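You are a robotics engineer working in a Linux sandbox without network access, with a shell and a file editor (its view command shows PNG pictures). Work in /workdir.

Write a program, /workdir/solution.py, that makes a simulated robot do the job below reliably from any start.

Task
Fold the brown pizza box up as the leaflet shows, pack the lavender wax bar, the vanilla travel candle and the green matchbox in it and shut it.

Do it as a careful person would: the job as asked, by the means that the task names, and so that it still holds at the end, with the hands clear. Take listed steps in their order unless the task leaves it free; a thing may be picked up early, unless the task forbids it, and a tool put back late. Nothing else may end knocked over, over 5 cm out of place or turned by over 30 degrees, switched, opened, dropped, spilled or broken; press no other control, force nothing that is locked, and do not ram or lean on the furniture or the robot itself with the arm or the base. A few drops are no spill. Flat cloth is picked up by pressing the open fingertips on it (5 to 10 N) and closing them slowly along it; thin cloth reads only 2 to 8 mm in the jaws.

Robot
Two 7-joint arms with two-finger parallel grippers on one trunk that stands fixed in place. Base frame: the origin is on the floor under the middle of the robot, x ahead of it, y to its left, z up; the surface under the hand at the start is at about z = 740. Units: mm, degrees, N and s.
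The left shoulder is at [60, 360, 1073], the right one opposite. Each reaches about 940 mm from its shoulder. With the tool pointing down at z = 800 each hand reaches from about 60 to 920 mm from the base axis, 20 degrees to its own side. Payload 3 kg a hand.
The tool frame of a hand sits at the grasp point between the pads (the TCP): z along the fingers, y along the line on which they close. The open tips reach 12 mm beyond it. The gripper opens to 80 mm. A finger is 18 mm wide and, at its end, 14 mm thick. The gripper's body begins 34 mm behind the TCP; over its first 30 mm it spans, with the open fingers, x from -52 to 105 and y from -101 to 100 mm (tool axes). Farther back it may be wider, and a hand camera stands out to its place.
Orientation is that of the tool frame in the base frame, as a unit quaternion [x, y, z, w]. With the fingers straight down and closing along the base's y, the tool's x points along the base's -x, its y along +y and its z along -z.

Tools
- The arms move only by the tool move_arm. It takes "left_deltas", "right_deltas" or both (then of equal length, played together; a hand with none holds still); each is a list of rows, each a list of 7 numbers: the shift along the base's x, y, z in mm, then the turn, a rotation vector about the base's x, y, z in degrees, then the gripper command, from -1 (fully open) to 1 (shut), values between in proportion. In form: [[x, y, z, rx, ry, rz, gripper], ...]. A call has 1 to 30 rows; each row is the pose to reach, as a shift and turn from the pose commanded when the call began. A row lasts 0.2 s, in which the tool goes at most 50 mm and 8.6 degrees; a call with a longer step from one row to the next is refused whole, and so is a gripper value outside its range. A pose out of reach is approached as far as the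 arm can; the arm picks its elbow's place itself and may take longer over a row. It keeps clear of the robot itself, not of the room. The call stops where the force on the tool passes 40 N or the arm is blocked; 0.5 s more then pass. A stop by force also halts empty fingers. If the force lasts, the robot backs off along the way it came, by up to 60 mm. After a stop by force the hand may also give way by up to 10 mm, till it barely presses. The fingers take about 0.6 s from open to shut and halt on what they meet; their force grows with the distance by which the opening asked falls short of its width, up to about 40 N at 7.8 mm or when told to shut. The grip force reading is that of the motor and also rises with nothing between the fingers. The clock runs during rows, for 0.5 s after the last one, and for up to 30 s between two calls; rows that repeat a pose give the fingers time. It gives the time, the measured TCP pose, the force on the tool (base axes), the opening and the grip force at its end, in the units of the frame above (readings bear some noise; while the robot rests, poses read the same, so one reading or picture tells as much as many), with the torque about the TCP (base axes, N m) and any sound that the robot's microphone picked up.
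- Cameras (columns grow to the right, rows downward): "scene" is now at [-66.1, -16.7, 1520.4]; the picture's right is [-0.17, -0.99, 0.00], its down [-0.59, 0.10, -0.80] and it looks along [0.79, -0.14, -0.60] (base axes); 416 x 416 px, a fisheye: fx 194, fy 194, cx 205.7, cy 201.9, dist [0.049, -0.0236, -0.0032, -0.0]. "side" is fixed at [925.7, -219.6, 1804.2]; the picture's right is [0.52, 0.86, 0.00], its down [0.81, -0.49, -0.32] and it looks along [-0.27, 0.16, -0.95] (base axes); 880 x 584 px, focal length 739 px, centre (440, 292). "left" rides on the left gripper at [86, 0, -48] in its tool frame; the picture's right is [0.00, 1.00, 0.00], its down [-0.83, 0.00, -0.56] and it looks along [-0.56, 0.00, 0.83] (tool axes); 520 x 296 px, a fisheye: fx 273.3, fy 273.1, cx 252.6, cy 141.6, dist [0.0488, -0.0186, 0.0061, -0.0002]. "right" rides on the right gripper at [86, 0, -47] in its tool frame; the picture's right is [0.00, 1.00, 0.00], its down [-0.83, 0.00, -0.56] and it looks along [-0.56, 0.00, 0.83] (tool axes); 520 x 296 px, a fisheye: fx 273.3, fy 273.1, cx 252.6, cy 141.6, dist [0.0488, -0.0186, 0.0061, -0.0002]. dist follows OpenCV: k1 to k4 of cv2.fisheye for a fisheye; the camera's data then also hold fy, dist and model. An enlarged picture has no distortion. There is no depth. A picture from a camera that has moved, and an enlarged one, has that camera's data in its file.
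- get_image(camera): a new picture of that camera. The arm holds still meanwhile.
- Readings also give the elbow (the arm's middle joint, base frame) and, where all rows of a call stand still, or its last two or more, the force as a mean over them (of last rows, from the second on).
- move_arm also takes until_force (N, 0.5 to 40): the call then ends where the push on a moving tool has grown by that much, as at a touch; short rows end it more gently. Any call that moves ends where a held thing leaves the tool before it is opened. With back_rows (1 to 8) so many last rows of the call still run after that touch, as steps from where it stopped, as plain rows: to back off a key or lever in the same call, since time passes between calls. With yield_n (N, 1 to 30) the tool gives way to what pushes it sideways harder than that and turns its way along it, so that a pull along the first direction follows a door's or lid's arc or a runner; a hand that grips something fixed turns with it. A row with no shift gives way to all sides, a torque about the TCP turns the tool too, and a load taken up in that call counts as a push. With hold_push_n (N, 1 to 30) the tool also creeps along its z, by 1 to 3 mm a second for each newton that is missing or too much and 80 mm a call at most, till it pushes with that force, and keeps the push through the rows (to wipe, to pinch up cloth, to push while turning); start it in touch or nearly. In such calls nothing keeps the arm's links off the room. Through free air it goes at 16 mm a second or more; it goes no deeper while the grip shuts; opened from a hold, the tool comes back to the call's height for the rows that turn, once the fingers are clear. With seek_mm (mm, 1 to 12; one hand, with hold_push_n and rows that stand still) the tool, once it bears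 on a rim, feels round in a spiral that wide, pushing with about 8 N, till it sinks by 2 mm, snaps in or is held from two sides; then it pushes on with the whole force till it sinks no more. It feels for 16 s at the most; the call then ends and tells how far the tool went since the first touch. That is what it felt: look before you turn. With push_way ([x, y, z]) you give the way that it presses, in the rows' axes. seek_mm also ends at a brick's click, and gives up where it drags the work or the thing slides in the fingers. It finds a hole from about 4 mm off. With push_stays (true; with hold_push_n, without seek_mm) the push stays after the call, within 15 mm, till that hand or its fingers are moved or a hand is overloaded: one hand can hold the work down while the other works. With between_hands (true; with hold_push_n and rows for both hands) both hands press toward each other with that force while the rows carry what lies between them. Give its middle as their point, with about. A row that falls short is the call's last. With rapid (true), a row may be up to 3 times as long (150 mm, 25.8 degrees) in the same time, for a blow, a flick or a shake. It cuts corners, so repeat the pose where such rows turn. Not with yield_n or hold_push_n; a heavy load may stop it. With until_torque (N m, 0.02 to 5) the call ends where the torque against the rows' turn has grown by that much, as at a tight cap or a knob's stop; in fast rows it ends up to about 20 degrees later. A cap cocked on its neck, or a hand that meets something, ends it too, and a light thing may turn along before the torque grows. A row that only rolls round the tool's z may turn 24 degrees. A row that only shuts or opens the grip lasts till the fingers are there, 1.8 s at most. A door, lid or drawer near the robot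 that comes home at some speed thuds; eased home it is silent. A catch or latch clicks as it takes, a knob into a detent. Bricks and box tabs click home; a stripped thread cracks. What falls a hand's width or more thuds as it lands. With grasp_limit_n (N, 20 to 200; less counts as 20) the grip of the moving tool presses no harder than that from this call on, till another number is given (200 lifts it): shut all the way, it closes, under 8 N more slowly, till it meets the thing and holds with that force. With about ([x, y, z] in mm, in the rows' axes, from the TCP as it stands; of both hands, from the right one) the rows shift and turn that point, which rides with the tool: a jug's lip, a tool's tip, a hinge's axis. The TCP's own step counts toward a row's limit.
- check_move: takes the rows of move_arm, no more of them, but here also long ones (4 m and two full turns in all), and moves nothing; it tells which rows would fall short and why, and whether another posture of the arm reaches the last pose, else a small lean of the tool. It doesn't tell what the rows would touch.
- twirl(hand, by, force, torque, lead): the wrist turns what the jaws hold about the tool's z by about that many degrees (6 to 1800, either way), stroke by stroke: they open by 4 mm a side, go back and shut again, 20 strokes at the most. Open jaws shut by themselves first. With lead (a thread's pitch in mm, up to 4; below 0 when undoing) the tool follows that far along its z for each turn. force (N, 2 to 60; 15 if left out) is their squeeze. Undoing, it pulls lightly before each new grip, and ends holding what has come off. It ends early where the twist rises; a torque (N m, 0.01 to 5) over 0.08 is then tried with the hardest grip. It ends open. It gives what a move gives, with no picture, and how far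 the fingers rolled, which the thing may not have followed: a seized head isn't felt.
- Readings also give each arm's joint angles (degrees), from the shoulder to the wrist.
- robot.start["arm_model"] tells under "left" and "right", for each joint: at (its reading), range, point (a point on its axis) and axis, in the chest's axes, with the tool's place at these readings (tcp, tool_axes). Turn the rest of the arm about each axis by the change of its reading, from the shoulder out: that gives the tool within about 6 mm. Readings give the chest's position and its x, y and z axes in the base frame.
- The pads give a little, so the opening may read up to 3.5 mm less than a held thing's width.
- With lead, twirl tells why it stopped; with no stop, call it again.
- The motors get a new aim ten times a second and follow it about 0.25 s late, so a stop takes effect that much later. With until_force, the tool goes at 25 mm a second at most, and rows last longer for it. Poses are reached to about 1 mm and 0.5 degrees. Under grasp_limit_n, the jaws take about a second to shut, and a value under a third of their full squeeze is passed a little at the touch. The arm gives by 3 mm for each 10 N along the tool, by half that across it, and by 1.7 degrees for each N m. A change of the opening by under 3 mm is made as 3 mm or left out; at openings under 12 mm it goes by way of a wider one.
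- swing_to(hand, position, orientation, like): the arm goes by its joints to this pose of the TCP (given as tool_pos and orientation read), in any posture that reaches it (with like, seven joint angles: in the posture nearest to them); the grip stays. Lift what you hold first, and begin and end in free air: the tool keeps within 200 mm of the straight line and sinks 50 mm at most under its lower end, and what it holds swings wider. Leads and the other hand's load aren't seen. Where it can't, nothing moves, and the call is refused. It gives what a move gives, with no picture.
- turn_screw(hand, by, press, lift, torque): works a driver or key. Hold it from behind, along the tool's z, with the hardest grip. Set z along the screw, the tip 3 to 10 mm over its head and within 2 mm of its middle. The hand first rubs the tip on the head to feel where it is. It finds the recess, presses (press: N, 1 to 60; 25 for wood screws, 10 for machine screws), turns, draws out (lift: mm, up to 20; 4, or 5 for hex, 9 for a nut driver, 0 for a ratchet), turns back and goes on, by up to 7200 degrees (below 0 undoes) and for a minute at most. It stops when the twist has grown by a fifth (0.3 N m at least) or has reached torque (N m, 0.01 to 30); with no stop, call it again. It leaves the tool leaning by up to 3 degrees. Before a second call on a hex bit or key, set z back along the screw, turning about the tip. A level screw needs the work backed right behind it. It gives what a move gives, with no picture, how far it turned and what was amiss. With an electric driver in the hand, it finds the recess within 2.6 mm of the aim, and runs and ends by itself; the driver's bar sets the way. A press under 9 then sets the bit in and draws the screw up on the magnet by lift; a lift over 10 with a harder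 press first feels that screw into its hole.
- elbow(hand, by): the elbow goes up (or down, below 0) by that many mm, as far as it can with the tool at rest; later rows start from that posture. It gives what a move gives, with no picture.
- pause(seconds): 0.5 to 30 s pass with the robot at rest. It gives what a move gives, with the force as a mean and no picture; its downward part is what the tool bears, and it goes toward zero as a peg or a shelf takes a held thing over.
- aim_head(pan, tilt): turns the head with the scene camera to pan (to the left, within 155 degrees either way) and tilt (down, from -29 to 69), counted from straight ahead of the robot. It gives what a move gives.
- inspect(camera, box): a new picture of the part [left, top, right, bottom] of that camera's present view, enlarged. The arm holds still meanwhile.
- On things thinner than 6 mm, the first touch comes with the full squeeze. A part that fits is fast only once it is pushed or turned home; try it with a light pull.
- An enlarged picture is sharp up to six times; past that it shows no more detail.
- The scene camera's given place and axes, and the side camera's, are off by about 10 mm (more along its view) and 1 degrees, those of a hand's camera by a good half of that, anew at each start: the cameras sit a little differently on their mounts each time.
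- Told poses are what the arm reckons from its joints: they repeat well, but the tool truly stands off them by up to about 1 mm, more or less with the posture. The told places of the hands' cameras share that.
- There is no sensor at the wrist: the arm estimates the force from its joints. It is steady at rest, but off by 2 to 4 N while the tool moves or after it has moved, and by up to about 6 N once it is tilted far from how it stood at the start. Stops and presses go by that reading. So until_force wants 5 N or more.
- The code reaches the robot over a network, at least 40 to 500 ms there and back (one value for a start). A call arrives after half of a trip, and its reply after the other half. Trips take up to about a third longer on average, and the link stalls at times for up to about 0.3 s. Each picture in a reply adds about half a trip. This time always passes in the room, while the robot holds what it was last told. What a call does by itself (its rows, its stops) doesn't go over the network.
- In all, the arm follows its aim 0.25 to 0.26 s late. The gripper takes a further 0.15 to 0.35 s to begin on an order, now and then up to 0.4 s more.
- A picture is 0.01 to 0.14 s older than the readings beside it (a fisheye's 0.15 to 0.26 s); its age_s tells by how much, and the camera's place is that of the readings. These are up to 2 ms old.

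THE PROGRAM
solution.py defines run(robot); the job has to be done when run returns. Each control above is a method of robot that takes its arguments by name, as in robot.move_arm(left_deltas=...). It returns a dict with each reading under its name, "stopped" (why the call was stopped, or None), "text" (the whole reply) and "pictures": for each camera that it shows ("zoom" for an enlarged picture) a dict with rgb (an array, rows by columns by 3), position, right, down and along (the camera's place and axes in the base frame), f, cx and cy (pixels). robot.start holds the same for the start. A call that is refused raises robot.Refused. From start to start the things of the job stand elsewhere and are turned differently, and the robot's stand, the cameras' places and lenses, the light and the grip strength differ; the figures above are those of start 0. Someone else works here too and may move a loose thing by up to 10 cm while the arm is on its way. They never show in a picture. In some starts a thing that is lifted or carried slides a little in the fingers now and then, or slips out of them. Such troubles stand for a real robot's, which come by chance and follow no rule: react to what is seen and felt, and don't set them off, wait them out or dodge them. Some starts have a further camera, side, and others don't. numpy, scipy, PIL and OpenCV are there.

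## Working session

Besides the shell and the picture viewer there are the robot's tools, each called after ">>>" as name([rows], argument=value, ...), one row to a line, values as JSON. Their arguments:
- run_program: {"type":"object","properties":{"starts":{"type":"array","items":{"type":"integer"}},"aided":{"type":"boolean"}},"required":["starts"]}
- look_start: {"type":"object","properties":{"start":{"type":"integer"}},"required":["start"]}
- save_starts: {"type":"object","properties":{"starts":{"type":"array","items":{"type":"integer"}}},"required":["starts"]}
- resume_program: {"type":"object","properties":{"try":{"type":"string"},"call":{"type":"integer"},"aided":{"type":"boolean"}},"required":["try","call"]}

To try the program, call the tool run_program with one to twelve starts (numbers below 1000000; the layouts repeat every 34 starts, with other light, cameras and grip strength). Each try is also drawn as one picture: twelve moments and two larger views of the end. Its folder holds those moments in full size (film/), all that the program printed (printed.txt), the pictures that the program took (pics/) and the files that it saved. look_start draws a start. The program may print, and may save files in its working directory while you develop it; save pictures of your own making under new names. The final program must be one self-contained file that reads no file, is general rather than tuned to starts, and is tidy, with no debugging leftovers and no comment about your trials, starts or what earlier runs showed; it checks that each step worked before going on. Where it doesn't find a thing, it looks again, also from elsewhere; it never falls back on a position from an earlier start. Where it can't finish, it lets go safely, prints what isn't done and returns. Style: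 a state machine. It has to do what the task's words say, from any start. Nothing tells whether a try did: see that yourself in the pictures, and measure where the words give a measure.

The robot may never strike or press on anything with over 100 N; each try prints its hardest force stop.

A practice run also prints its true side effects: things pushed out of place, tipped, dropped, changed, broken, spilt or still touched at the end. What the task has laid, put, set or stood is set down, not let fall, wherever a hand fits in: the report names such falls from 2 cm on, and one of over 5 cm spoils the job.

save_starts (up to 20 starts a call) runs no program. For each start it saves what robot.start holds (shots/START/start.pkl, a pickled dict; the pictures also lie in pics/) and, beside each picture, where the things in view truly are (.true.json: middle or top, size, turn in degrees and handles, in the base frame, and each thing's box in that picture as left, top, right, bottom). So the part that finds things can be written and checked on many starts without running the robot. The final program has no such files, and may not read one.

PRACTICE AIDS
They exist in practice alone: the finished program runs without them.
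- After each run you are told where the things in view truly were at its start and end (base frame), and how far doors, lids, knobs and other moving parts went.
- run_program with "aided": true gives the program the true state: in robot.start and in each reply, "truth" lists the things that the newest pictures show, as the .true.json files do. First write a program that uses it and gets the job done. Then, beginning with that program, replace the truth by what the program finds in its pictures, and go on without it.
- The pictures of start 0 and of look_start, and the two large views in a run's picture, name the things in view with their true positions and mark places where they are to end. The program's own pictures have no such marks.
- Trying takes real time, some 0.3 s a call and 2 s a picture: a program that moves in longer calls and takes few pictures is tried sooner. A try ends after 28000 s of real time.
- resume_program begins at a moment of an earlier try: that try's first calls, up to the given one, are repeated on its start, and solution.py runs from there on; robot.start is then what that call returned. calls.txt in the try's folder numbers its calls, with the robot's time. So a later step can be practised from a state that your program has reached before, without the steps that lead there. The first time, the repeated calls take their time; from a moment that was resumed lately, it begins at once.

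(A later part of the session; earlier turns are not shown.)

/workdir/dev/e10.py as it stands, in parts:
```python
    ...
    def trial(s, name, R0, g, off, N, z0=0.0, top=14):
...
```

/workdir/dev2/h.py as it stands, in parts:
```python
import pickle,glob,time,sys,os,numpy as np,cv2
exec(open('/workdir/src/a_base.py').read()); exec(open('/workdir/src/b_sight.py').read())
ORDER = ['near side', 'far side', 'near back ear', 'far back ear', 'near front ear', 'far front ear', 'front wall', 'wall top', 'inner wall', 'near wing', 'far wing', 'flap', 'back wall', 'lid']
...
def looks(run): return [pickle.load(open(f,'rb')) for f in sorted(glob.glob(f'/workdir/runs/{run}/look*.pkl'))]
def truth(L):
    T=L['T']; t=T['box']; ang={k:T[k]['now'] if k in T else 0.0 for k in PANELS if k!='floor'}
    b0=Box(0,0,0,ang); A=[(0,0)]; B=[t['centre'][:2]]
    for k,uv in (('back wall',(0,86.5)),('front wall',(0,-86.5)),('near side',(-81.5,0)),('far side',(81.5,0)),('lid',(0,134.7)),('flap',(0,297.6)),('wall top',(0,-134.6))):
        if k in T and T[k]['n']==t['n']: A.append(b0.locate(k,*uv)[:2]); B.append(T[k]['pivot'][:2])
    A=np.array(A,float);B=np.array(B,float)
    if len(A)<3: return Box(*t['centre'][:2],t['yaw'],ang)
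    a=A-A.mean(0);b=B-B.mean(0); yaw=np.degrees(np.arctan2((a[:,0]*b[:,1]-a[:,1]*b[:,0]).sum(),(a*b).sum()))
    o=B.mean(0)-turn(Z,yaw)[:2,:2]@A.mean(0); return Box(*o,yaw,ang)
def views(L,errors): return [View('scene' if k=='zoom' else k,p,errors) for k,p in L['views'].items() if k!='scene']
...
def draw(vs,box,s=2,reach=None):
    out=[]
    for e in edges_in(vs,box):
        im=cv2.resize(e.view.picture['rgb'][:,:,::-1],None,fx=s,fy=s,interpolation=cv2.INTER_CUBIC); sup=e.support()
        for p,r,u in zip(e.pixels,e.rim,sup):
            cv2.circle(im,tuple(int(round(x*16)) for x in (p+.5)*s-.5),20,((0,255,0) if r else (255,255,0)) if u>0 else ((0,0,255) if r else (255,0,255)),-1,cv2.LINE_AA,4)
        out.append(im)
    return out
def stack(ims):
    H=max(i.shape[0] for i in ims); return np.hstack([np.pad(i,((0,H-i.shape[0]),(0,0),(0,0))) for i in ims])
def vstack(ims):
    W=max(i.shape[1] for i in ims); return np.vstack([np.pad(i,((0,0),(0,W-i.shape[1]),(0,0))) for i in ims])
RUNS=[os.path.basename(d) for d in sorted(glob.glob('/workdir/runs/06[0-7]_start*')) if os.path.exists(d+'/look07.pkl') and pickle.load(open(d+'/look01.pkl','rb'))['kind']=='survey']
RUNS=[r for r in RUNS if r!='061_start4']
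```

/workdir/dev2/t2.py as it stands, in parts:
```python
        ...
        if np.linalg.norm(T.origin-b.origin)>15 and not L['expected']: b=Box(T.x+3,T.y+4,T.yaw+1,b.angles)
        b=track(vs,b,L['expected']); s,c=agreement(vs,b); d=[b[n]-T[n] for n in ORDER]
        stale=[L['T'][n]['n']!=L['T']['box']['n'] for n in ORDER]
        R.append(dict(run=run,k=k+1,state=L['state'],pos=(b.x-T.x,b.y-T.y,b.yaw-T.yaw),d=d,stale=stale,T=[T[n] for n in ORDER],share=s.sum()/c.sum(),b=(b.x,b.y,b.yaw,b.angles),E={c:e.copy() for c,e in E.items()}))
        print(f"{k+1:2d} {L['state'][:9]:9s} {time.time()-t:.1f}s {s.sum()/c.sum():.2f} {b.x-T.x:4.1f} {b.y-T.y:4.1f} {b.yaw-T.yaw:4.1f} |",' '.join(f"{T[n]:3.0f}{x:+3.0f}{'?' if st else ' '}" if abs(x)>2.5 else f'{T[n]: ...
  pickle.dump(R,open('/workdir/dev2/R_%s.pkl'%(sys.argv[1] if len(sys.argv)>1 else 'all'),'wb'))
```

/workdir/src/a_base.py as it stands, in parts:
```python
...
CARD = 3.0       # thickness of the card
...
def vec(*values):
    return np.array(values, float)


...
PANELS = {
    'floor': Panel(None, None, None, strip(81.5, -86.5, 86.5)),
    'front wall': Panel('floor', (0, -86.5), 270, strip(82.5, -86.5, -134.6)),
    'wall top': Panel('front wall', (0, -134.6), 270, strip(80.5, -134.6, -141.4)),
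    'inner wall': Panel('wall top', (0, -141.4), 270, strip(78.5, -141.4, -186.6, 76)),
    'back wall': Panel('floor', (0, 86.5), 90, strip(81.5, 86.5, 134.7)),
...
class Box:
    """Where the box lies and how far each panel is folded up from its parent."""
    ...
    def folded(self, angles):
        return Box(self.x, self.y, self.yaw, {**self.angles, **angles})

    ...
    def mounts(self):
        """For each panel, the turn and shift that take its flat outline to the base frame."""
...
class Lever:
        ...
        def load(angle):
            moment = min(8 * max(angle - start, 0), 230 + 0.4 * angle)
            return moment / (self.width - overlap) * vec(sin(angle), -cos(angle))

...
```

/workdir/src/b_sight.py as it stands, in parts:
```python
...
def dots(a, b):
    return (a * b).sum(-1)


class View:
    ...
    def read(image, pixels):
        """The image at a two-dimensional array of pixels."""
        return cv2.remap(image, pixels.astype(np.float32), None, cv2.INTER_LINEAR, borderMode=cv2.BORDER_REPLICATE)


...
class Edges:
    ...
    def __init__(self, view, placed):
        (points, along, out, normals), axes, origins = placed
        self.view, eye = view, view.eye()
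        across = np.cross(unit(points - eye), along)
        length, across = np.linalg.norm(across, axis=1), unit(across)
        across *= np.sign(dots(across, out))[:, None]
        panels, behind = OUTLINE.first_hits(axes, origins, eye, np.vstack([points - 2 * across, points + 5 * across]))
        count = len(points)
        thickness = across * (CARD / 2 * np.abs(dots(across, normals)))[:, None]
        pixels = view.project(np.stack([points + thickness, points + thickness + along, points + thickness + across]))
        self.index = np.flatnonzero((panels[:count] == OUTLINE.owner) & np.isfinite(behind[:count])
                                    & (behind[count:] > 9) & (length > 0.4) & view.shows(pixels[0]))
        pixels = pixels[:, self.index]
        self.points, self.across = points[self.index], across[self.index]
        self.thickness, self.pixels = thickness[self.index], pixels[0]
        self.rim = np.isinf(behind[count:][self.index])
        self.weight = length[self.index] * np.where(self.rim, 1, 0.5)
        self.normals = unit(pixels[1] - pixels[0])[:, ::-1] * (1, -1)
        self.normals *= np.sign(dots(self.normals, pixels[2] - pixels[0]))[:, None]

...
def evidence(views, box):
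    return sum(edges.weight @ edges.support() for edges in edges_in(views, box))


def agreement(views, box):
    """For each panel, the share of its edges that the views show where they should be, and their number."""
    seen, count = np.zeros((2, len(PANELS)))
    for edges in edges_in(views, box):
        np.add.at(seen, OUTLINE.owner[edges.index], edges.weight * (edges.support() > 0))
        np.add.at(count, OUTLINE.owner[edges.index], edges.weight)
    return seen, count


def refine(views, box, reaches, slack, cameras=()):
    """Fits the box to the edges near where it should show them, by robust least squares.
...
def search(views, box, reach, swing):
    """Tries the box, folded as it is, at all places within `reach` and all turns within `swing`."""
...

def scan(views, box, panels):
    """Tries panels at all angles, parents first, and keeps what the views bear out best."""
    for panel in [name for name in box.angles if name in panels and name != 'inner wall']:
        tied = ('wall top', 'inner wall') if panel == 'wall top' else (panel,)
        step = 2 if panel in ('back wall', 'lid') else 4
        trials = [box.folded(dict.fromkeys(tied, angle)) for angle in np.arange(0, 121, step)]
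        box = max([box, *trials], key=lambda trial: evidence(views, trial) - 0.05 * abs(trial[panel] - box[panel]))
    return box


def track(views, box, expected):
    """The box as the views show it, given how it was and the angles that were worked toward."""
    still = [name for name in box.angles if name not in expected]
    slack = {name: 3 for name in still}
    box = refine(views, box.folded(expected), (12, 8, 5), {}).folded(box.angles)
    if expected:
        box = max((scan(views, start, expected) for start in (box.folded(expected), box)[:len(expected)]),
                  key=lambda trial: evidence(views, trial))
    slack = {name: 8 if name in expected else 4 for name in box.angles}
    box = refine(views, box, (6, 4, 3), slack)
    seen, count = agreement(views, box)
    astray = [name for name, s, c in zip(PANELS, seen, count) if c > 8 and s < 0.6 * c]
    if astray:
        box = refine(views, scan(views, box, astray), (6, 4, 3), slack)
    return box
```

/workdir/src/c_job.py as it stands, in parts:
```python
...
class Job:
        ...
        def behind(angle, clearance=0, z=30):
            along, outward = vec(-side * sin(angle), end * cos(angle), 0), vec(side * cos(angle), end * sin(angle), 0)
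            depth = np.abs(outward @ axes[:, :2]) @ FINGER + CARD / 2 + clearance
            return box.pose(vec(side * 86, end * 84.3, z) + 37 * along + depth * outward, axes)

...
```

```bash
cd /workdir && python3 - <<'E'
s=open('/workdir/src/b_sight.py').read()
i=s.index('def scan(')
s=s[:i]+'''def scan(views, box, panels):
    """Tries panels at all angles, parents first, and keeps what the views bear out best."""
    for panel in [name for name in box.angles if name in panels and name != 'inner wall']:
        tied = ('wall top', 'inner wall') if panel == 'wall top' else (panel,)
        step = 2 if panel in ('back wall', 'lid') else 4
        trials = [box.folded(dict.fromkeys(tied, angle)) for angle in np.arange(0, 109, step)]
        box = max([box, *trials], key=lambda trial: evidence(views, trial) - min(0.4 * abs(trial[panel] - box[panel]), 6))
    return box


def track(views, box, expected):
    """The box as the views show it, given how it was and the angles that were worked toward."""
    slack = {name: 6 if name in expected else 3 for name in box.angles}

    def guesses():
        starts = [box.folded(expected), box] if expected else [box]
        yield from starts
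        yield from (search(views, start, 132, 30) for start in starts)

    fits = []
    for guess in guesses():
        fit = refine(views, scan(views, refine(views, guess, (12, 8, 5), {}), expected), (6, 4, 3), slack)
        share, astray = agreement(views, fit)
        if astray and share > 0.7:
            fit = refine(views, scan(views, fit, astray), (6, 4, 3), slack)
            share, astray = agreement(views, fit)
        fits.append(fit)
        if share > 0.88 and not astray:
            break
    return max(fits, key=lambda fit: evidence(views, fit))
'''
s=s.replace('''    """For each panel, the share of its edges that the views show where they should be, and their number."""''','''    """The share of the box's edges that the views show where they should be, and the panels whose edges they miss."""''')
s=s.replace('''    return seen, count
''','''    return seen.sum() / max(count.sum(), 100), [name for name, s, c in zip(PANELS, seen, count) if c > 8 and s < 0.6 * c]
''')
s=s.replace('''        thickness = across * (CARD / 2 * np.abs(dots(across, normals)))[:, None]''','''        rim = np.isinf(behind[count:])
        thickness = across * (rim * CARD / 2 * np.abs(dots(across, normals)))[:, None]''')
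s=s.replace("self.rim = np.isinf(behind[count:][self.index])","self.rim = rim[self.index]")
open('/workdir/src/b_sight.py','w').write(s)
s=open('/workdir/dev2/t2.py').read()
s=s.replace("s,c=agreement(vs,b);","s,astray=agreement(vs,b);").replace("share=s.sum()/c.sum()","share=s,astray=astray").replace("{s.sum()/c.sum():.2f}","{s:.2f}").replace("zip(ORDER,d,stale)),flush","zip(ORDER,d,stale)),astray or '',flush")
open('/workdir/dev2/t2.py','w').write(s)
E
export OMP_NUM_THREADS=1; (python3 dev2/t2.py 060_start28 061_start1 061_start25 061_start30 065_start14 065_start2 065_start20 065_start29 > dev2/o1.txt &  python3 dev2/t2.py 065_start5 065_start9 067_start1 067_start14 067_start16 067_start19 067_start23 067_start3 > dev2/o2.txt; wait); cat > dev2/s.py <<'E'
import pickle,numpy as np,sys
R=pickle.load(open('/workdir/dev2/R_060_start28.pkl','rb'))+pickle.load(open('/workdir/dev2/R_065_start5.pkl','rb'))
ORDER = ['near side', 'far side', 'near back ear', 'far back ear', 'near front ear', 'far front ear', 'front wall', 'wall top', 'inner wall', 'near wing', 'far wing', 'flap', 'back wall', 'lid']
from collections import OrderedDict
S=OrderedDict()
for r in R: S.setdefault(r['state'],[]).append(r)
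print(' '*46,' '.join(f'{n[:1]+n.split()[-1][:3]:>9s}' for n in ORDER))
for s,rs in S.items():
    p=np.array([r['pos'] for r in rs]); d=np.array([r['d'] for r in rs]); d[np.array([r['stale'] for r in rs])]=np.nan
    print(f'{s[:9]:9s} {len(rs):3d}',' '.join(f'{m:4.1f}/{x:3.1f}' for m,x in zip(p.mean(0),np.abs(p).max(0))),f"{min(r['share'] for r in rs):.2f}",' '.join(f'{m:4.1f}/{x:4.0f}' for m,x in zip(np.nanmedian(d,0),np.nanmax(np.abs(d),0))))
E
python3 dev2/s.py
```

```text
                                                    nsid      fsid      near      fear      near      fear      fwal      wtop      iwal      nwin      fwin      ffla      bwal      llid
RAISE_SID  33 -0.2/1.1 -0.4/1.7  0.0/0.2 0.94  nan/ nan  nan/ nan -0.5/   1 -0.6/   1  0.0/   0 -1.0/   2  0.4/   1 -0.9/   2 -0.9/   2 -0.0/   1  0.4/   1 -1.4/   3  0.5/   1 -0.5/   2
BEND_SIDE  32 -0.2/1.3 -0.5/1.6  0.0/0.3 0.93  nan/ nan  nan/ nan  0.6/   1  0.4/   1 -0.1/   1  0.3/   1  0.8/   2 -1.1/   2 -1.6/   2 -0.1/   2  0.4/   1 -1.7/   3  0.6/   2 -0.3/   2
EARS       64  0.0/1.0 -0.4/1.9  0.0/0.3 0.92  nan/ nan  nan/ nan -1.3/   5 -1.2/   2 -0.2/   1  0.4/   4  0.2/   1 -0.5/   1 -1.0/   2 -0.2/   2  0.2/   1 -1.6/   3  nan/ nan -0.4/   1
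RAISE_FRO  16  0.1/0.8 -0.3/1.6  0.1/0.2 0.93  nan/ nan  nan/ nan -0.3/   2 -1.0/   2 -0.0/   1  0.8/   4  0.3/   1 -0.8/   2 -0.7/   2 -0.6/   1  0.0/   0 -1.7/   3  nan/ nan -0.5/   1
LOCK_FRON  27  0.5/1.2 -0.1/1.5  0.2/0.3 0.94  1.5/   1  1.2/   1 -0.8/   4 -0.9/   2 -0.1/   4  0.4/   4  0.2/   2  4.4/  10  4.2/  16 -0.5/   1  0.1/   1 -1.7/   2  1.0/   1 -0.4/   1
SHIFT      13  0.4/1.4 -0.2/1.4  0.1/0.3 0.96 -0.3/   2  1.5/   2  0.0/   3 -1.6/   2 -2.5/   4  0.4/   4  2.1/   3  5.5/   8  3.6/   6  nan/ nan  nan/ nan -1.0/   1  0.1/   0  0.2/   1
WINGS      60  0.5/1.5  0.0/1.7  0.1/0.3 0.94  nan/ nan  3.3/   3 -1.9/   3 -1.7/   2 -3.5/   6  0.4/   5  1.6/   2  5.6/   8  3.2/   5  0.8/   2 -0.3/   2 -2.1/   3 -0.1/   1 -0.3/   1
FLAP       31  0.5/1.7  0.5/1.7  0.1/0.3 0.94  nan/ nan  3.3/   3 -2.6/   3 -1.5/   2 -1.5/   7  0.4/   5  1.3/   2  5.8/   9  3.4/   5  1.6/   3  1.2/   2 -1.2/   4  nan/ nan  0.2/   1
BACK_WALL  26  0.4/2.3 -1.5/14.1  0.2/0.6 0.93  1.1/   2  1.3/   3 -3.5/   8 -1.6/   3 -3.5/   6  0.4/   5  1.4/   3  6.8/   9  2.8/   6  2.6/   4  1.5/   5  0.1/   5  0.0/  15 -0.9/  18
PACK       15 -0.1/1.1  0.5/1.4  0.2/0.5 0.96  nan/ nan  nan/ nan -4.5/   6 -2.2/   3 -0.9/   5  0.4/   0  1.5/   3  4.0/  10  3.5/   5  3.7/   6  0.2/   1 -3.7/   5 -2.2/   4  3.4/   6
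SHUT_LID    5  0.1/1.2  0.1/0.5 -0.1/0.2 0.91  nan/ nan  2.0/   2 -6.4/   8 -5.0/   6 -0.9/   5  0.4/   0  0.8/   2  3.5/  10  3.3/   5  nan/ nan  0.3/   0 -26.6/  32 -1.6/   2 -1.4/   2/workdir/dev2/s.py:10: RuntimeWarning: All-NaN slice encountered
  print(f'{s[:9]:9s} {len(rs):3d}',' '.join(f'{m:4.1f}/{x:3.1f}' for m,x in zip(p.mean(0),np.abs(p).max(0))),f"{min(r['share'] for r in rs):.2f}",' '.join(f'{m:4.1f}/{x:4.0f}' for m,x in zip(np.nanmedian(d,0),np.nanmax(np.abs(d),0))))
```

```bash
cd /workdir && sed -i "s/stale=\[L\['T'\]\[n\]\['n'\]!=L\['T'\]\['box'\]\['n'\] for n in ORDER\]/stale=[L['T'][n]['n']<L['n']-4 for n in ORDER]/" dev2/t2.py && sed -i "s/if k in T and T\[k\]\['n'\]==t\['n'\]/if k in T and T[k]['n']>=L['n']-4/" dev2/h.py; grep -hE "^0|BACK|PACK|SHUT" dev2/o1.txt dev2/o2.txt | cut -c1-200; grep -h "\[" dev2/o1.txt dev2/o2.txt | grep -vE "BACK|PACK|SHUT" | cut -c1-200
```

```text
060_start28
061_start1
061_start25
061_start30
065_start14
29 BACK_WALL 6.4s 0.98 -0.3 -3.5  0.1 |  89      89 +3   82 -6?  86      90 -3   90      89      88 +9   91      93      96 +3   62      14 -8?  18     
30 BACK_WALL 1.9s 0.97  0.6 -1.2  0.2 |  89      89 +3   82 -5   86      90 -4   90      89      88 +9   91      93      96 +4   62       5      18     
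065_start2
24 BACK_WALL 6.3s 0.96 -2.3 -14.1 -0.3 |  89      89      87 -7?  87 -4?  90      90      89 +3   89 +8   90      95 +3   95      62 -3   56-36?  -1 +3  
27 PACK      0.2s 0.97 -1.0 -0.3  0.2 |  89      89      87 -6   87 -3?  90      90      89 +3   89 +9   90      95 +4   95      62 -4   23 -3   -1 +3  
30 PACK      0.2s 0.97 -1.1 -0.1  0.2 |  89      89      87 -5   87 -3?  90      90      89 +3   89 +9   90      95 +4   95      62 -4   23      -1 +3  
33 PACK      0.2s 0.96 -0.8 -0.0  0.2 |  89      89      87 -4   87 -3?  90      90      89 +3   89+10   90      95 +4   95      62 -4   23      -1 +3  
35 SHUT_LID  1.8s 0.94 -0.8 -0.4 -0.2 |  89      90      89 -7   90 -6   90      90      89      89+10   90      95 +4?  95      85-27   88      94     
065_start20
24 BACK_WALL 6.0s 0.98  0.2  0.0  0.1 |  89      89      78 -3?  86      90 -5   90      89      89 +7   90 +3   96      97      63       8 -3?  22 -5  
25 BACK_WALL 1.7s 0.99 -0.1  0.5  0.1 |  90      89      78 -3   86 -3   90 -3   90      89      89 +6   90      96      97      63       1      22     
26 BACK_WALL 5.4s 0.96  0.3 -0.5  0.1 |  89      89      80 -4?  86 -4?  90 -3   90      89      89 +7   90      96 +3   97      63       8 -5?  22     
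065_start29
24 BACK_WALL 6.1s 0.97 -1.2 -3.7  0.1 |  89      89      86 -6?  86      90      90      89      88 +3   91 +5   92 +3   96      62 -3   31-17?  15     
27 PACK      0.2s 0.96 -0.8  1.2  0.1 |  89      89      86 -4   86      90      90      89      88      91 +5   92 +3   96      62 -5   14      15 +4  
30 PACK      0.2s 0.96 -0.6  1.4  0.0 |  89      89      86 -3   86      90      90      89      88      91 +5   92 +3   96      62 -5   14 -3   15 +5  
33 PACK      0.2s 0.96 -0.7  1.3 -0.1 |  89      89      86      86      90      90      89      88      91 +5   92 +3   96      62 -5   14 -4   15 +6  
35 SHUT_LID  1.9s 0.91 -0.9  0.5 -0.2 |  89 +3?  89      90 -5   90 -6   90      90      89      88      91 +5   92 +3?  96      86-29   88      94     
065_start5
24 BACK_WALL 6.4s 0.94  0.1 -6.0  0.3 |  89      89      86 -7?  87      90 -5   90      89      88 +5   91 +3   93 +3   94      63      34-19?  12     
27 PACK      0.2s 0.98  0.4  0.5  0.5 |  89      89      86 -6   87      90 -5   90      89      88 +5   91 +3   93 +4   94      63 -4   15      12     
30 PACK      0.2s 0.97  0.5  0.4  0.4 |  89      89      86 -5   87 -3?  90 -5   90      89      88 +4   91 +3   93 +3   94      63 -5   15 -3   12 +4  
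33 PACK      0.2s 0.98  0.1  0.5  0.3 |  89      89      86 -4?  87 -3   90 -5   90      89      88 +3   91 +3   93 +4   94      63 -5   15 -3   12 +4  
35 SHUT_LID  1.9s 0.91  1.2  0.3  0.1 |  89      89      90 -8   90 -5?  90 -5   90      89      88 +4   91 +3   93 +4?  94      86-32   88      94     
065_start9
24 BACK_WALL 9.6s 0.95  0.8 -1.4  0.2 |  89      89      81 -5?  86      90 -3   90      89      85 +6   94      95 +3   96 +3   63 +3   14 -6?  21 -3  
25 BACK_WALL 2.8s 0.98  0.8  0.5  0.6 |  90      89      81 -4   86      90 -3   90      89      85 +6   94      95 +3   96      63       5 +3   21 -3  
26 BACK_WALL 8.2s 0.96  0.8 -1.1  0.5 |  90      89      84 -6?  86      90 -3   90      89      85 +7   94      95 +4   96 +3   62 +3   15 -3?  22 -4  
067_start1
24 BACK_WALL 0.2s 0.97  0.8  0.1  0.1 |  90      89      79      86      90 -6   90      89      88 +8   91 +6   94      97      63      -0       0     
25 BACK_WALL 10.0s 0.97  1.1 -0.1  0.2 |  89      89      81 -3?  86      90 -6   90      89      88 +7   91 +6   94      97      63       3      19     
26 BACK_WALL 0.2s 0.99  0.7  0.1  0.2 |  90      89      81 -3   86      90 -6?  90      89      88 +8   91 +6   94      97      63       3      20     
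27 BACK_WALL 2.3s 0.99  0.8  0.2  0.2 |  89      89      84 -6   86      90 -6   90      89      88 +7   91 +6   94 +3   97      55      11      23     
28 BACK_WALL 4.3s 0.93  1.1 -0.5  0.5 |  90      89      86 -7   86      90 -5   90      89      88 +7   91 +6   94      97 +5   56 +5   18+15   25-18  
067_start14
24 BACK_WALL 0.2s 0.97  0.7 -1.5  0.0 |  90      89      79 -3   86      90      90      89      88 +9   91 +4   95 +3   97      63      -0       0     
25 BACK_WALL 1.9s 0.98  0.6 -2.0  0.3 |  89      89      85 -8   86      90      90      89      88 +8   91 +3   95 +4   97      56      13      23     
067_start16
27 BACK_WALL 0.2s 0.97  0.7 -0.1  0.2 |  89      89      81      88      90 -6   90      89      88 +6   91 +4   95      95      63      -0       0     
28 BACK_WALL 2.0s 0.97 -0.0 -0.0  0.3 |  90      89      86 -6?  88      90 -5   90      89      88 +5   91 +4   95      95      60      32       6     
31 PACK      0.2s 0.97 -0.1 -0.1  0.4 |  90      89      86 -5?  88      90 -5   90      89      88 +5   91 +4   95 +4   95      60      32       6     
34 PACK      0.2s 0.97 -0.1 -0.2  0.3 |  90      89      86 -4?  88      90 -4   90      89      88 +4   91 +4   95 +4   95      60      32       6 +3  
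37 PACK      0.2s 0.97 -0.1  0.1  0.3 |  90      89      86 -4?  88      90 -4   90      89      88 +4   91 +4   95 +4   95      60      32       6 +3  
39 SHUT_LID  2.4s 0.99  0.3 -0.3 -0.0 |  90      90      89 -6   90 -4   90 -4   90      89      88 +4   91 +3   95 +4?  94      86-17   88      94     
067_start19
25 BACK_WALL 0.2s 0.96  0.9  0.6 -0.1 |  90      89      83      86      90      90      89      89      90 +4   94 +4   96      64      -0       0     
26 BACK_WALL 1.8s 0.97  0.7  1.0  0.2 |  90      89      88 -4   86      90      90      89      89      90 +4   94 +4   96      62      35      -1     
29 PACK      0.2s 0.97  0.9  0.8  0.3 |  90      89      88 -3   87      90      90      89      89      90 +3   94 +5   96      62      35      -1     
32 PACK      0.2s 0.97  0.8  0.9  0.4 |  90      89      88      87      90      90      89      89      90 +3   94 +5   96      62      35      -1     
35 PACK      0.2s 0.97  0.4  0.8  0.2 |  90      89      88      87      90      90      89      89      90 +3   94 +6   96      62      35      -1     
37 SHUT_LID  2.1s 0.97  0.8  0.2 -0.0 |  89      89      90 -4   90 -4   90      90      89      89      91 +3   94 +6?  96      86-26   88      93     
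067_start23
24 BACK_WALL 0.3s 0.96  0.4 -0.9  0.1 |  90      89      78 -3   87      90      90      89      89 +9   90      94      97      63      -0       0     
25 BACK_WALL 1.8s 0.98  0.2 -1.8  0.3 |  90      89      82 -6   87      90      90      89 +3   89 +9   90      94 +4   97      55       7      28 -3  
067_start3
24 BACK_WALL 0.2s 0.97  0.7 -1.1  0.1 |  90      89      80 -3   87      90 -5   90 -5?  89      88      91      95      97      62      -0       0     
25 BACK_WALL 1.9s 0.97  0.5 -1.2  0.2 |  89      89      86 -8   87      90 -5   90 -5   89      88      91      95 +3   97      57      15      21     
 7 RAISE_SID 10.5s 0.95 -0.3 -0.1  0.1 |   0       0       0       0       0       0       0       0       0       0       0       0       0      -0     ['lid']
 8 RAISE_SID 7.9s 0.96 -0.4  0.0 -0.0 |  27       0       0       0       0       0       0       0      -0       0       0       0       0      -0     ['lid']
 9 RAISE_SID 8.4s 0.95 -0.3  0.0 -0.1 |  27      28       0       0       0       0       0      -0      -0       0       0       0      -0       0     ['lid']
12 EARS      7.0s 0.93 -0.2 -0.2  0.0 |  76      77      87       0       0       0       0      -0       0       0       0       0      -0       0     ['near back ear']
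13 EARS      5.8s 0.94  0.3  0.1 -0.0 |  76      78      87      87       0       0       0      -0       0       0       0       0      -0       0     ['near back ear']
14 EARS      4.6s 0.94 -0.2  0.0  0.0 |  77      78      87      87      88       0       0      -0       0       0       0       0      -0       0     ['near back ear']
15 EARS      5.8s 0.94  0.1  0.0  0.1 |  76      78      87      87      88      87       0      -0       0       0       0       0      -0       0     ['near back ear']
 8 RAISE_SID 5.9s 0.94  0.7 -0.4  0.1 |  27      29       0       0       0       0       0       0      -0       0       0       0       0      -0     ['lid']
 9 BEND_SIDE 5.1s 0.94  0.4 -0.5  0.0 |  27      77       0       0       0       0       0      -0       0       0       0       0      -0       0     ['lid']
12 EARS      5.2s 0.94  0.7 -0.1  0.1 |  76      77      87      88       0       0       0      -0       0       0       0       0      -0       0     ['near back ear']
14 EARS      6.3s 0.95  0.7 -0.2  0.1 |  76      77      87      88      88      87       0      -0       0       0       0       0       0      -0     ['near back ear']
16 LOCK_FRON 16.1s 0.95  1.1  0.7  0.2 |  78      78      87      88      88      86      51      52 +4   56       0       0       0      -0       0     ['near back ear']
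17 LOCK_FRON 14.4s 0.94  1.2  0.1  0.3 |  76      77      87      87      87 +3   85      52      50 +5   55       0       0       0      -0       0     ['near back ear']
12 RAISE_SID 8.7s 0.94 -0.2 -1.3  0.2 |  28       0       0       0       0       0       0      -0      -0       0       0       0       0      -0     ['lid']
13 RAISE_SID 7.9s 0.94 -0.1 -0.7  0.2 |  28      29       0       0       0       0       0      -0      -0       0       0       0       0      -0     ['lid']
14 BEND_SIDE 6.5s 0.94 -0.2 -0.5  0.2 |  28      76       0       0       0       0       0      -0       0       0       0       0      -0       0     ['lid']
17 EARS      4.2s 0.94  0.4 -0.9  0.3 |  76      77      84      88       0       0       0      -0       0       0       0       0       0      -0     ['near back ear']
21 LOCK_FRON 11.2s 0.94  0.6 -1.3  0.3 |  76      78      84      88      89      86      51      52      55       0       0       0      -0       0     ['near back ear']
10 RAISE_SID 6.8s 0.94 -1.1  0.2  0.0 |  27      29       0       0       0       0       0      -0      -0       0       0       0 -3   -0       0     ['lid']
11 BEND_SIDE 6.5s 0.94 -1.3  0.5  0.0 |  27      76       0       0       0       0       0      -0       0       0       0       0 -3   -0      -0     ['lid']
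13 EARS      1.6s 0.94 -1.0  0.7  0.0 |  76      76      88       0       0       0       0      -0       0       0       0       0 -3   -0       0     ['near back ear']
18 LOCK_FRON 11.3s 0.94 -0.4  0.1  0.2 |  76      76      88      87      86      88      51      46-10   11+16    0       0       0      -0       0     ['lid']
 9 BEND_SIDE 6.0s 0.93 -0.1 -1.5 -0.1 |  26      82       0      -1       0      -1       0      -0       0       0       0       0       0      -0     ['lid']
11 EARS      4.9s 0.93  0.3 -1.3  0.0 |  76      81      88      -1       0      -1       0      -0       0       0       0       0      -0       0     ['near back ear']
12 EARS      4.5s 0.93  0.4 -1.1  0.2 |  76      82      88      87       0      -1       0      -0       0       0       0       0      -0       0     ['near back ear']
13 EARS      4.7s 0.94  0.2 -1.6 -0.0 |  76      82      88      87      87      -1       0      -0       0       0       0       0      -0       0     ['near back ear']
14 EARS      5.6s 0.94  0.5 -1.9  0.1 |  76      82      88      87      86      86       0      -0       0       0       0       0       0      -0     ['near back ear']
15 RAISE_FRO 8.4s 0.94  0.2 -1.6  0.1 |  76      82      82      86      86      86      10       1       1       0       0       0      -0       0     ['near back ear']
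 9 BEND_SIDE 6.8s 0.94 -0.7 -0.4 -0.2 |  27      82       0      -1       0      -1       0      -0       0       0       0       0       0      -0     ['lid']
11 EARS      4.6s 0.93 -0.6 -0.1 -0.1 |  76      81      87      -1       0      -1       0      -0       0       0       0       0       0      -0     ['near back ear']
12 EARS      4.5s 0.93 -0.5 -0.3 -0.2 |  76      82      87      87       0      -1       0      -0       0       0       0       0      -0       0     ['near back ear']
13 EARS      4.4s 0.94 -0.5 -0.2 -0.1 |  76      82      87      87      87      -1       0      -0       0       0       0       0       0      -0     ['near back ear']
14 EARS      4.5s 0.94 -0.5 -0.2 -0.1 |  76      82      87      87      87      87       0      -0       0       0       0       0       0      -0     ['near back ear']
 7 RAISE_SID 5.8s 0.94 -0.2  0.7 -0.1 |  27       0       0       0       0       0       0       0       0       0       0       0      -0       0     ['lid']
 8 RAISE_SID 5.9s 0.94  0.1  0.9  0.0 |  27      28       0       0       0       0       0       0      -0       0       0       0      -0      -0     ['lid']
 9 BEND_SIDE 6.2s 0.93 -0.1  0.5 -0.0 |  27      82      -0      -1       0      -1       0      -0       0       0       0       0      -0       0     ['lid']
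11 EARS      4.8s 0.92  0.4  0.5  0.1 |  75      82      87      -1       0      -1       0      -0       0       0       0       0      -0       0     ['near back ear']
12 EARS      4.8s 0.93  0.4  1.0  0.0 |  75      82      87      87       0      -1       0      -0       0       0       0       0      -0      -0     ['near back ear']
13 EARS      4.7s 0.94  0.3  0.5 -0.0 |  75      82      87      86      87      -1       0      -0       0       0       0       0       0      -0     ['near back ear']
14 EARS      4.7s 0.94  0.3  0.8 -0.0 |  75      82      87      86      87      87       0      -0       0       0       0       0      -0       0     ['near back ear']
15 RAISE_FRO 6.3s 0.94  0.4  0.7  0.0 |  75      82      80      86      86      87      10       1       1       0       0       0      -0       0     ['near back ear']
 7 RAISE_SID 7.0s 0.95 -1.1  0.6 -0.1 |  25       0       0       0       0       0       0       0       0       0       0       0      -0      -0     ['lid']
 8 RAISE_SID 6.8s 0.94 -0.9  0.5 -0.0 |  25      28       0       0       0       0       0       0       0       0       0       0       0      -0     ['lid']
 9 BEND_SIDE 6.0s 0.93 -1.1  0.4 -0.0 |  25      82       0      -1       0      -1       0      -0       0       0       0       0       0      -0     ['lid']
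10 BEND_SIDE 6.7s 0.95 -0.9  0.6 -0.1 |  75      82      -0      -1       0      -1      -0      -0       0       0       0       0       0       0     ['lid']
11 EARS      4.8s 0.93 -0.6  0.7 -0.1 |  76      81      87      -1       0      -1       0      -0       0       0       0       0      -0       0     ['near back ear']
12 EARS      4.5s 0.94 -0.9  0.5 -0.2 |  76      82      87      86       0      -1       0      -0       0       0       0       0      -0       0     ['near back ear']
13 EARS      4.6s 0.94 -1.0  0.5 -0.1 |  76      82      87      86      86      -1       0      -0       0       0       0       0       0      -0     ['near back ear']
14 EARS      4.8s 0.94 -0.7  1.0 -0.1 |  76      82      87      86      86      87       0      -0       0       0       0       0      -0       0     ['near back ear']
15 RAISE_FRO 6.2s 0.94 -0.7  0.9 -0.1 |  76      82      81      86      86      87      10       2       1       0       0       0       0      -0     ['near back ear']
 8 RAISE_SID 6.3s 0.94 -0.8 -0.0  0.1 |  27      29       0       0       0       0       0       0      -0       0       0       0      -0       0     ['lid']
 9 BEND_SIDE 5.5s 0.94 -0.8  0.1  0.1 |  27      81       0      -1       0      -1       0      -0       0       0       0       0       0      -0     ['lid']
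15 RAISE_FRO 8.4s 0.95 -0.8 -0.2  0.0 |  76      81      82      87      88      86 +4   10       1       1       0       0       0      -0       0     ['near back ear']
 7 RAISE_SID 6.5s 0.95  0.4 -0.1  0.2 |  26       0       0       0       0       0       0       0      -0       0       0       0      -0       0     ['lid']
 8 RAISE_SID 6.6s 0.94  0.7 -0.4  0.1 |  26      29       0       0       0       0       0       0      -0       0       0       0      -0      -0     ['lid']
 9 BEND_SIDE 9.5s 0.94  0.1 -0.7  0.2 |  25      82       0      -1       0      -1      -0      -0       0       0       0       0      -0       0     ['lid']
 8 RAISE_SID 9.4s 0.94  0.6 -0.4  0.2 |  27      29       0       0       0       0       0       0      -0       0       0       0      -0      -0     ['lid']
 9 BEND_SIDE 7.1s 0.94  0.6  0.0  0.0 |  27      82       0      -1       0      -1      -0      -0       0       0       0       0      -0       0     ['lid']
14 EARS      5.4s 0.95  0.5 -0.2  0.2 |  76      82      86      87      88      87       0      -0       0       0       0       0      -0       0     ['near back ear']
 9 BEND_SIDE 6.4s 0.94 -0.2 -1.5  0.0 |  26      81       0      -1       0      -1      -0      -0       0       0       0       0       0       0     ['lid']
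11 EARS      4.4s 0.93  0.5 -1.4  0.1 |  76      81      88      -1       0      -1       0      -0       0       0       0       0      -0       0     ['near back ear']
12 EARS      4.2s 0.93  0.2 -1.8  0.1 |  76      82      88      87       0      -1       0      -0       0       0       0       0      -0       0     ['near back ear']
13 EARS      4.8s 0.94  0.2 -1.6  0.0 |  76      81      88      87      87      -1       0      -0       0       0       0       0      -0       0     ['near back ear']
14 EARS      5.1s 0.94  0.2 -1.3  0.0 |  76      82      88      87      87      87       0      -0       0       0       0       0      -0       0     ['near back ear']
 8 RAISE_SID 6.5s 0.95 -0.5 -0.5  0.1 |  25       0       0       0       0       0       0       0      -0       0       0       0       0      -0     ['lid']
 9 RAISE_SID 7.3s 0.94 -0.4 -0.5  0.1 |  25      29       0       0       0       0       0       0      -0       0       0       0      -0       0     ['lid']
10 BEND_SIDE 5.9s 0.94 -0.6 -0.5  0.1 |  25      81       0      -1       0      -1       0      -0       0       0       0       0      -0       0     ['lid']
11 BEND_SIDE 5.8s 0.94 -0.2 -0.6  0.2 |  76      81       0      -1       0      -1       0      -0       0       0       0       0      -0       0     ['lid']
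12 EARS      7.4s 0.93 -0.2 -0.6  0.0 |  76      81      86      -1       0      -1       0      -0       0       0       0       0      -0       0     ['lid', 'near back ear']
13 EARS      4.6s 0.93 -0.1 -0.4  0.0 |  76      82      85      88       0      -1       0      -0       0       0       0       0      -0       0     ['near back ear']
14 EARS      4.8s 0.94  0.2 -0.2  0.0 |  76      82      85      88      89      -1       0      -0       0       0       0       0      -0       0     ['near back ear']
15 EARS      7.7s 0.94 -0.0 -0.4  0.0 |  76      82      85      88      89      87 +3    0      -0       0       0       0       0      -0       0     ['lid', 'near back ear']
16 RAISE_FRO 6.5s 0.94  0.0 -0.4  0.1 |  76      82      82      88      89      86 +3   10       2       1       0       0       0      -0       0     ['near back ear']
 9 BEND_SIDE 3.6s 0.94 -0.0  0.2  0.0 |  25      81       0      -1       0      -1      -0      -0       0       0       0       0       0       0     ['lid']
15 RAISE_FRO 6.4s 0.94  0.6  0.0  0.0 |  76      81      85      86      85      87       9       1       1       0       0       0      -0       0     ['near back ear']
16 LOCK_FRON 14.7s 0.94  0.4  0.1  0.1 |  76      81      83      86      85      87       6      11 -6   -2 +7    0       0       0      -0       0     ['near back ear']
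 8 RAISE_SID 6.8s 0.94  0.1 -1.3  0.1 |  26      30       0       0       0       0       0       0      -0       0       0       0      -0       0     ['lid']
 9 BEND_SIDE 7.9s 0.94  0.4 -1.4  0.1 |  26      82       0      -1       0      -1       0      -0       0       0       0       0       0      -0     ['lid']
10 BEND_SIDE 7.4s 0.95  0.2 -1.5  0.2 |  76      82       0      -1       0      -1       0      -0       0       0       0       0       0      -0     ['lid']
11 EARS      4.8s 0.93  0.3 -1.5  0.0 |  77      81      86      -1       0      -1       0      -0       0       0       0       0      -0       0     ['near back ear']
12 EARS      5.3s 0.93  0.2 -1.5  0.1 |  76      82      86      88       0      -1       0      -0       0       0       0       0      -0       0     ['near back ear']
13 EARS      4.6s 0.94  0.0 -1.6 -0.1 |  77      82      86      87      87      -1       0      -0       0       0       0       0       0      -0     ['near back ear']
14 EARS      5.3s 0.94  0.2 -1.5  0.0 |  77      82      86      87      87      88       0      -0       0       0       0       0      -0       0     ['near back ear']
15 RAISE_FRO 7.6s 0.93  0.2 -1.2  0.1 |  77      82      83      87      87      88      10       1       1       0       0       0      -0       0     ['near back ear']
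11 EARS      5.2s 0.93  0.1 -1.2 -0.0 |  76      81      86      -1       0      -1       0      -0       0       0       0       0      -0       0     ['near back ear']
12 EARS      5.8s 0.93  0.0 -1.2 -0.1 |  76      82      86      87       0      -1       0      -0       0       0       0       0      -0       0     ['near back ear']
13 EARS      5.3s 0.94  0.0 -1.0 -0.1 |  76      82      86      87      87      -1       0      -0       0       0       0       0       0      -0     ['near back ear']
15 RAISE_FRO 6.2s 0.94  0.4 -1.2  0.0 |  76      82      83      87      87      87      11       1       1       0       0       0      -0       0     ['near back ear']
```

```bash
cd /workdir && cat > dev2/t3.py <<'E'
exec(open('/workdir/dev2/h.py').read())
from collections import defaultdict
D=defaultdict(list)
for run in RUNS:
    for L in looks(run):
        if L['kind']!='follow': continue
        T=truth(L); M=T.mounts()
        for n in T.angles:
            t=L['T'].get(n)
            if not t or t['n']<L['n']-4 or any(L['T'][k]['n']<L['n']-4 for k in ('back wall','near side','far side','front wall')): continue
            a,o=M[PANELS[n].parent]; D[n,'pivot'].append((vec(*t['pivot'])-o)@a)
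            a,o=M[n]; D[n,'centre',int(round(T[n]/45))].append((vec(*t['centre'])-o)@a)
for k in sorted(D,key=str):
    if len(D[k])>15: print(k,len(D[k]),np.round(np.mean(D[k],0),1),PANELS[k[0]].crease if k[1]=='pivot' else '')
E
python3 dev2/t3.py; cat > dev2/show.py <<'E'
exec(open('/workdir/dev2/h.py').read())
R=pickle.load(open('/workdir/dev2/R_060_start28.pkl','rb'))+pickle.load(open('/workdir/dev2/R_065_start5.pkl','rb'))
rows=[]
for a in sys.argv[1:]:
    run,k=a.split(':'); r=[r for r in R if r['run']==run and r['k']==int(k)][0]; L=looks(run)[int(k)-1]
    T=truth(L); b=Box(*r['b'][:3],T.angles); ims=draw(views(L,r['E']),b,2)
    rows.append(stack([ims[0][200:700],ims[1][:,280:780],ims[2][:,280:780]]))
cv2.imwrite('/workdir/v/a.png',vstack(rows))
E
python3 dev2/show.py 067_start1:8 067_start1:14 067_start1:23
```

```text
('back wall', 'centre', 0) 276 [  0.3 110.8   1.4] 
('back wall', 'pivot') 288 [ 0.4 86.5  1.6] (0, 86.5)
('far back ear', 'centre', 0) 63 [1.055e+02 1.102e+02 1.000e-01] 
('far back ear', 'centre', 2) 198 [1.070e+02 1.098e+02 1.000e-01] 
('far back ear', 'pivot') 261 [107.3  83.2  -0.3] (106, 83.3)
('far front ear', 'centre', 0) 110 [ 1.055e+02 -1.124e+02  1.000e-01] 
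('far front ear', 'centre', 2) 176 [ 1.056e+02 -1.126e+02 -1.000e-01] 
('far front ear', 'pivot') 286 [ 1.062e+02 -8.330e+01  1.000e-01] (106, -83.3)
('far side', 'centre', 0) 31 [105.7  -0.    0.4] 
('far side', 'centre', 1) 16 [ 1.057e+02  1.000e-01 -0.000e+00] 
('far side', 'centre', 2) 241 [ 1.059e+02 -1.000e-01  0.000e+00] 
('far side', 'pivot') 288 [81.4 -0.1  0.2] (81.5, 0)
('far wing', 'centre', 0) 185 [ 95.6 219.4   0.5] 
('far wing', 'centre', 2) 77 [ 92.8 218.9   0.6] 
('far wing', 'pivot') 275 [ 76.9 216.1  -1.1] (77, 216)
('flap', 'centre', 0) 226 [ -0.  317.2   0.5] 
('flap', 'centre', 1) 61 [ -0.4 311.2  -1.8] 
('flap', 'pivot') 287 [-1.000e-01  2.973e+02 -1.600e+00] (0, 297.6)
('front wall', 'centre', 0) 125 [   0.  -110.8    0.5] 
('front wall', 'centre', 2) 150 [  -0.  -111.1   -0.3] 
('front wall', 'pivot') 288 [ -0.  -86.7  -0.3] (0, -86.5)
('inner wall', 'centre', 0) 126 [  -0.  -165.1    0.4] 
('inner wall', 'centre', 2) 150 [  -0.  -165.2    0.3] 
('inner wall', 'pivot') 288 [  -0.  -141.3    0. ] (0, -141.4)
('lid', 'centre', 0) 284 [-1.00e-01  2.16e+02 -1.10e+00] 
('lid', 'pivot') 287 [-1.000e-01  1.345e+02 -5.000e-01] (0, 134.7)
('near back ear', 'centre', 0) 57 [-1.056e+02  1.102e+02  1.000e-01] 
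('near back ear', 'centre', 2) 218 [-107.4  111.     0.6] 
('near back ear', 'pivot') 275 [-107.6   82.8    0.7] (-106, 83.3)
('near front ear', 'centre', 0) 96 [-1.057e+02 -1.124e+02  1.000e-01] 
('near front ear', 'centre', 2) 192 [-1.059e+02 -1.125e+02 -1.000e-01] 
('near front ear', 'pivot') 288 [-106.3  -83.3    0. ] (-106, -83.3)
('near side', 'centre', 1) 37 [-1.057e+02  1.000e-01 -0.000e+00] 
('near side', 'centre', 2) 236 [-1.06e+02 -1.00e-01 -1.00e-01] 
('near side', 'pivot') 288 [-81.6  -0.1   0.2] (-81.5, 0)
('near wing', 'centre', 0) 166 [-95.3 219.4   0.8] 
('near wing', 'centre', 1) 17 [-9.560e+01  2.194e+02  2.000e-01] 
('near wing', 'centre', 2) 105 [-9.35e+01  2.19e+02 -1.00e-01] 
('near wing', 'pivot') 288 [-76.9 216.1  -0.9] (-77, 216)
('wall top', 'centre', 0) 125 [   0.  -138.2    0.5] 
('wall top', 'centre', 2) 150 [  -0.  -137.9   -0.4] 
('wall top', 'pivot') 288 [-0.000e+00 -1.343e+02  1.000e-01] (0, -134.6)
```

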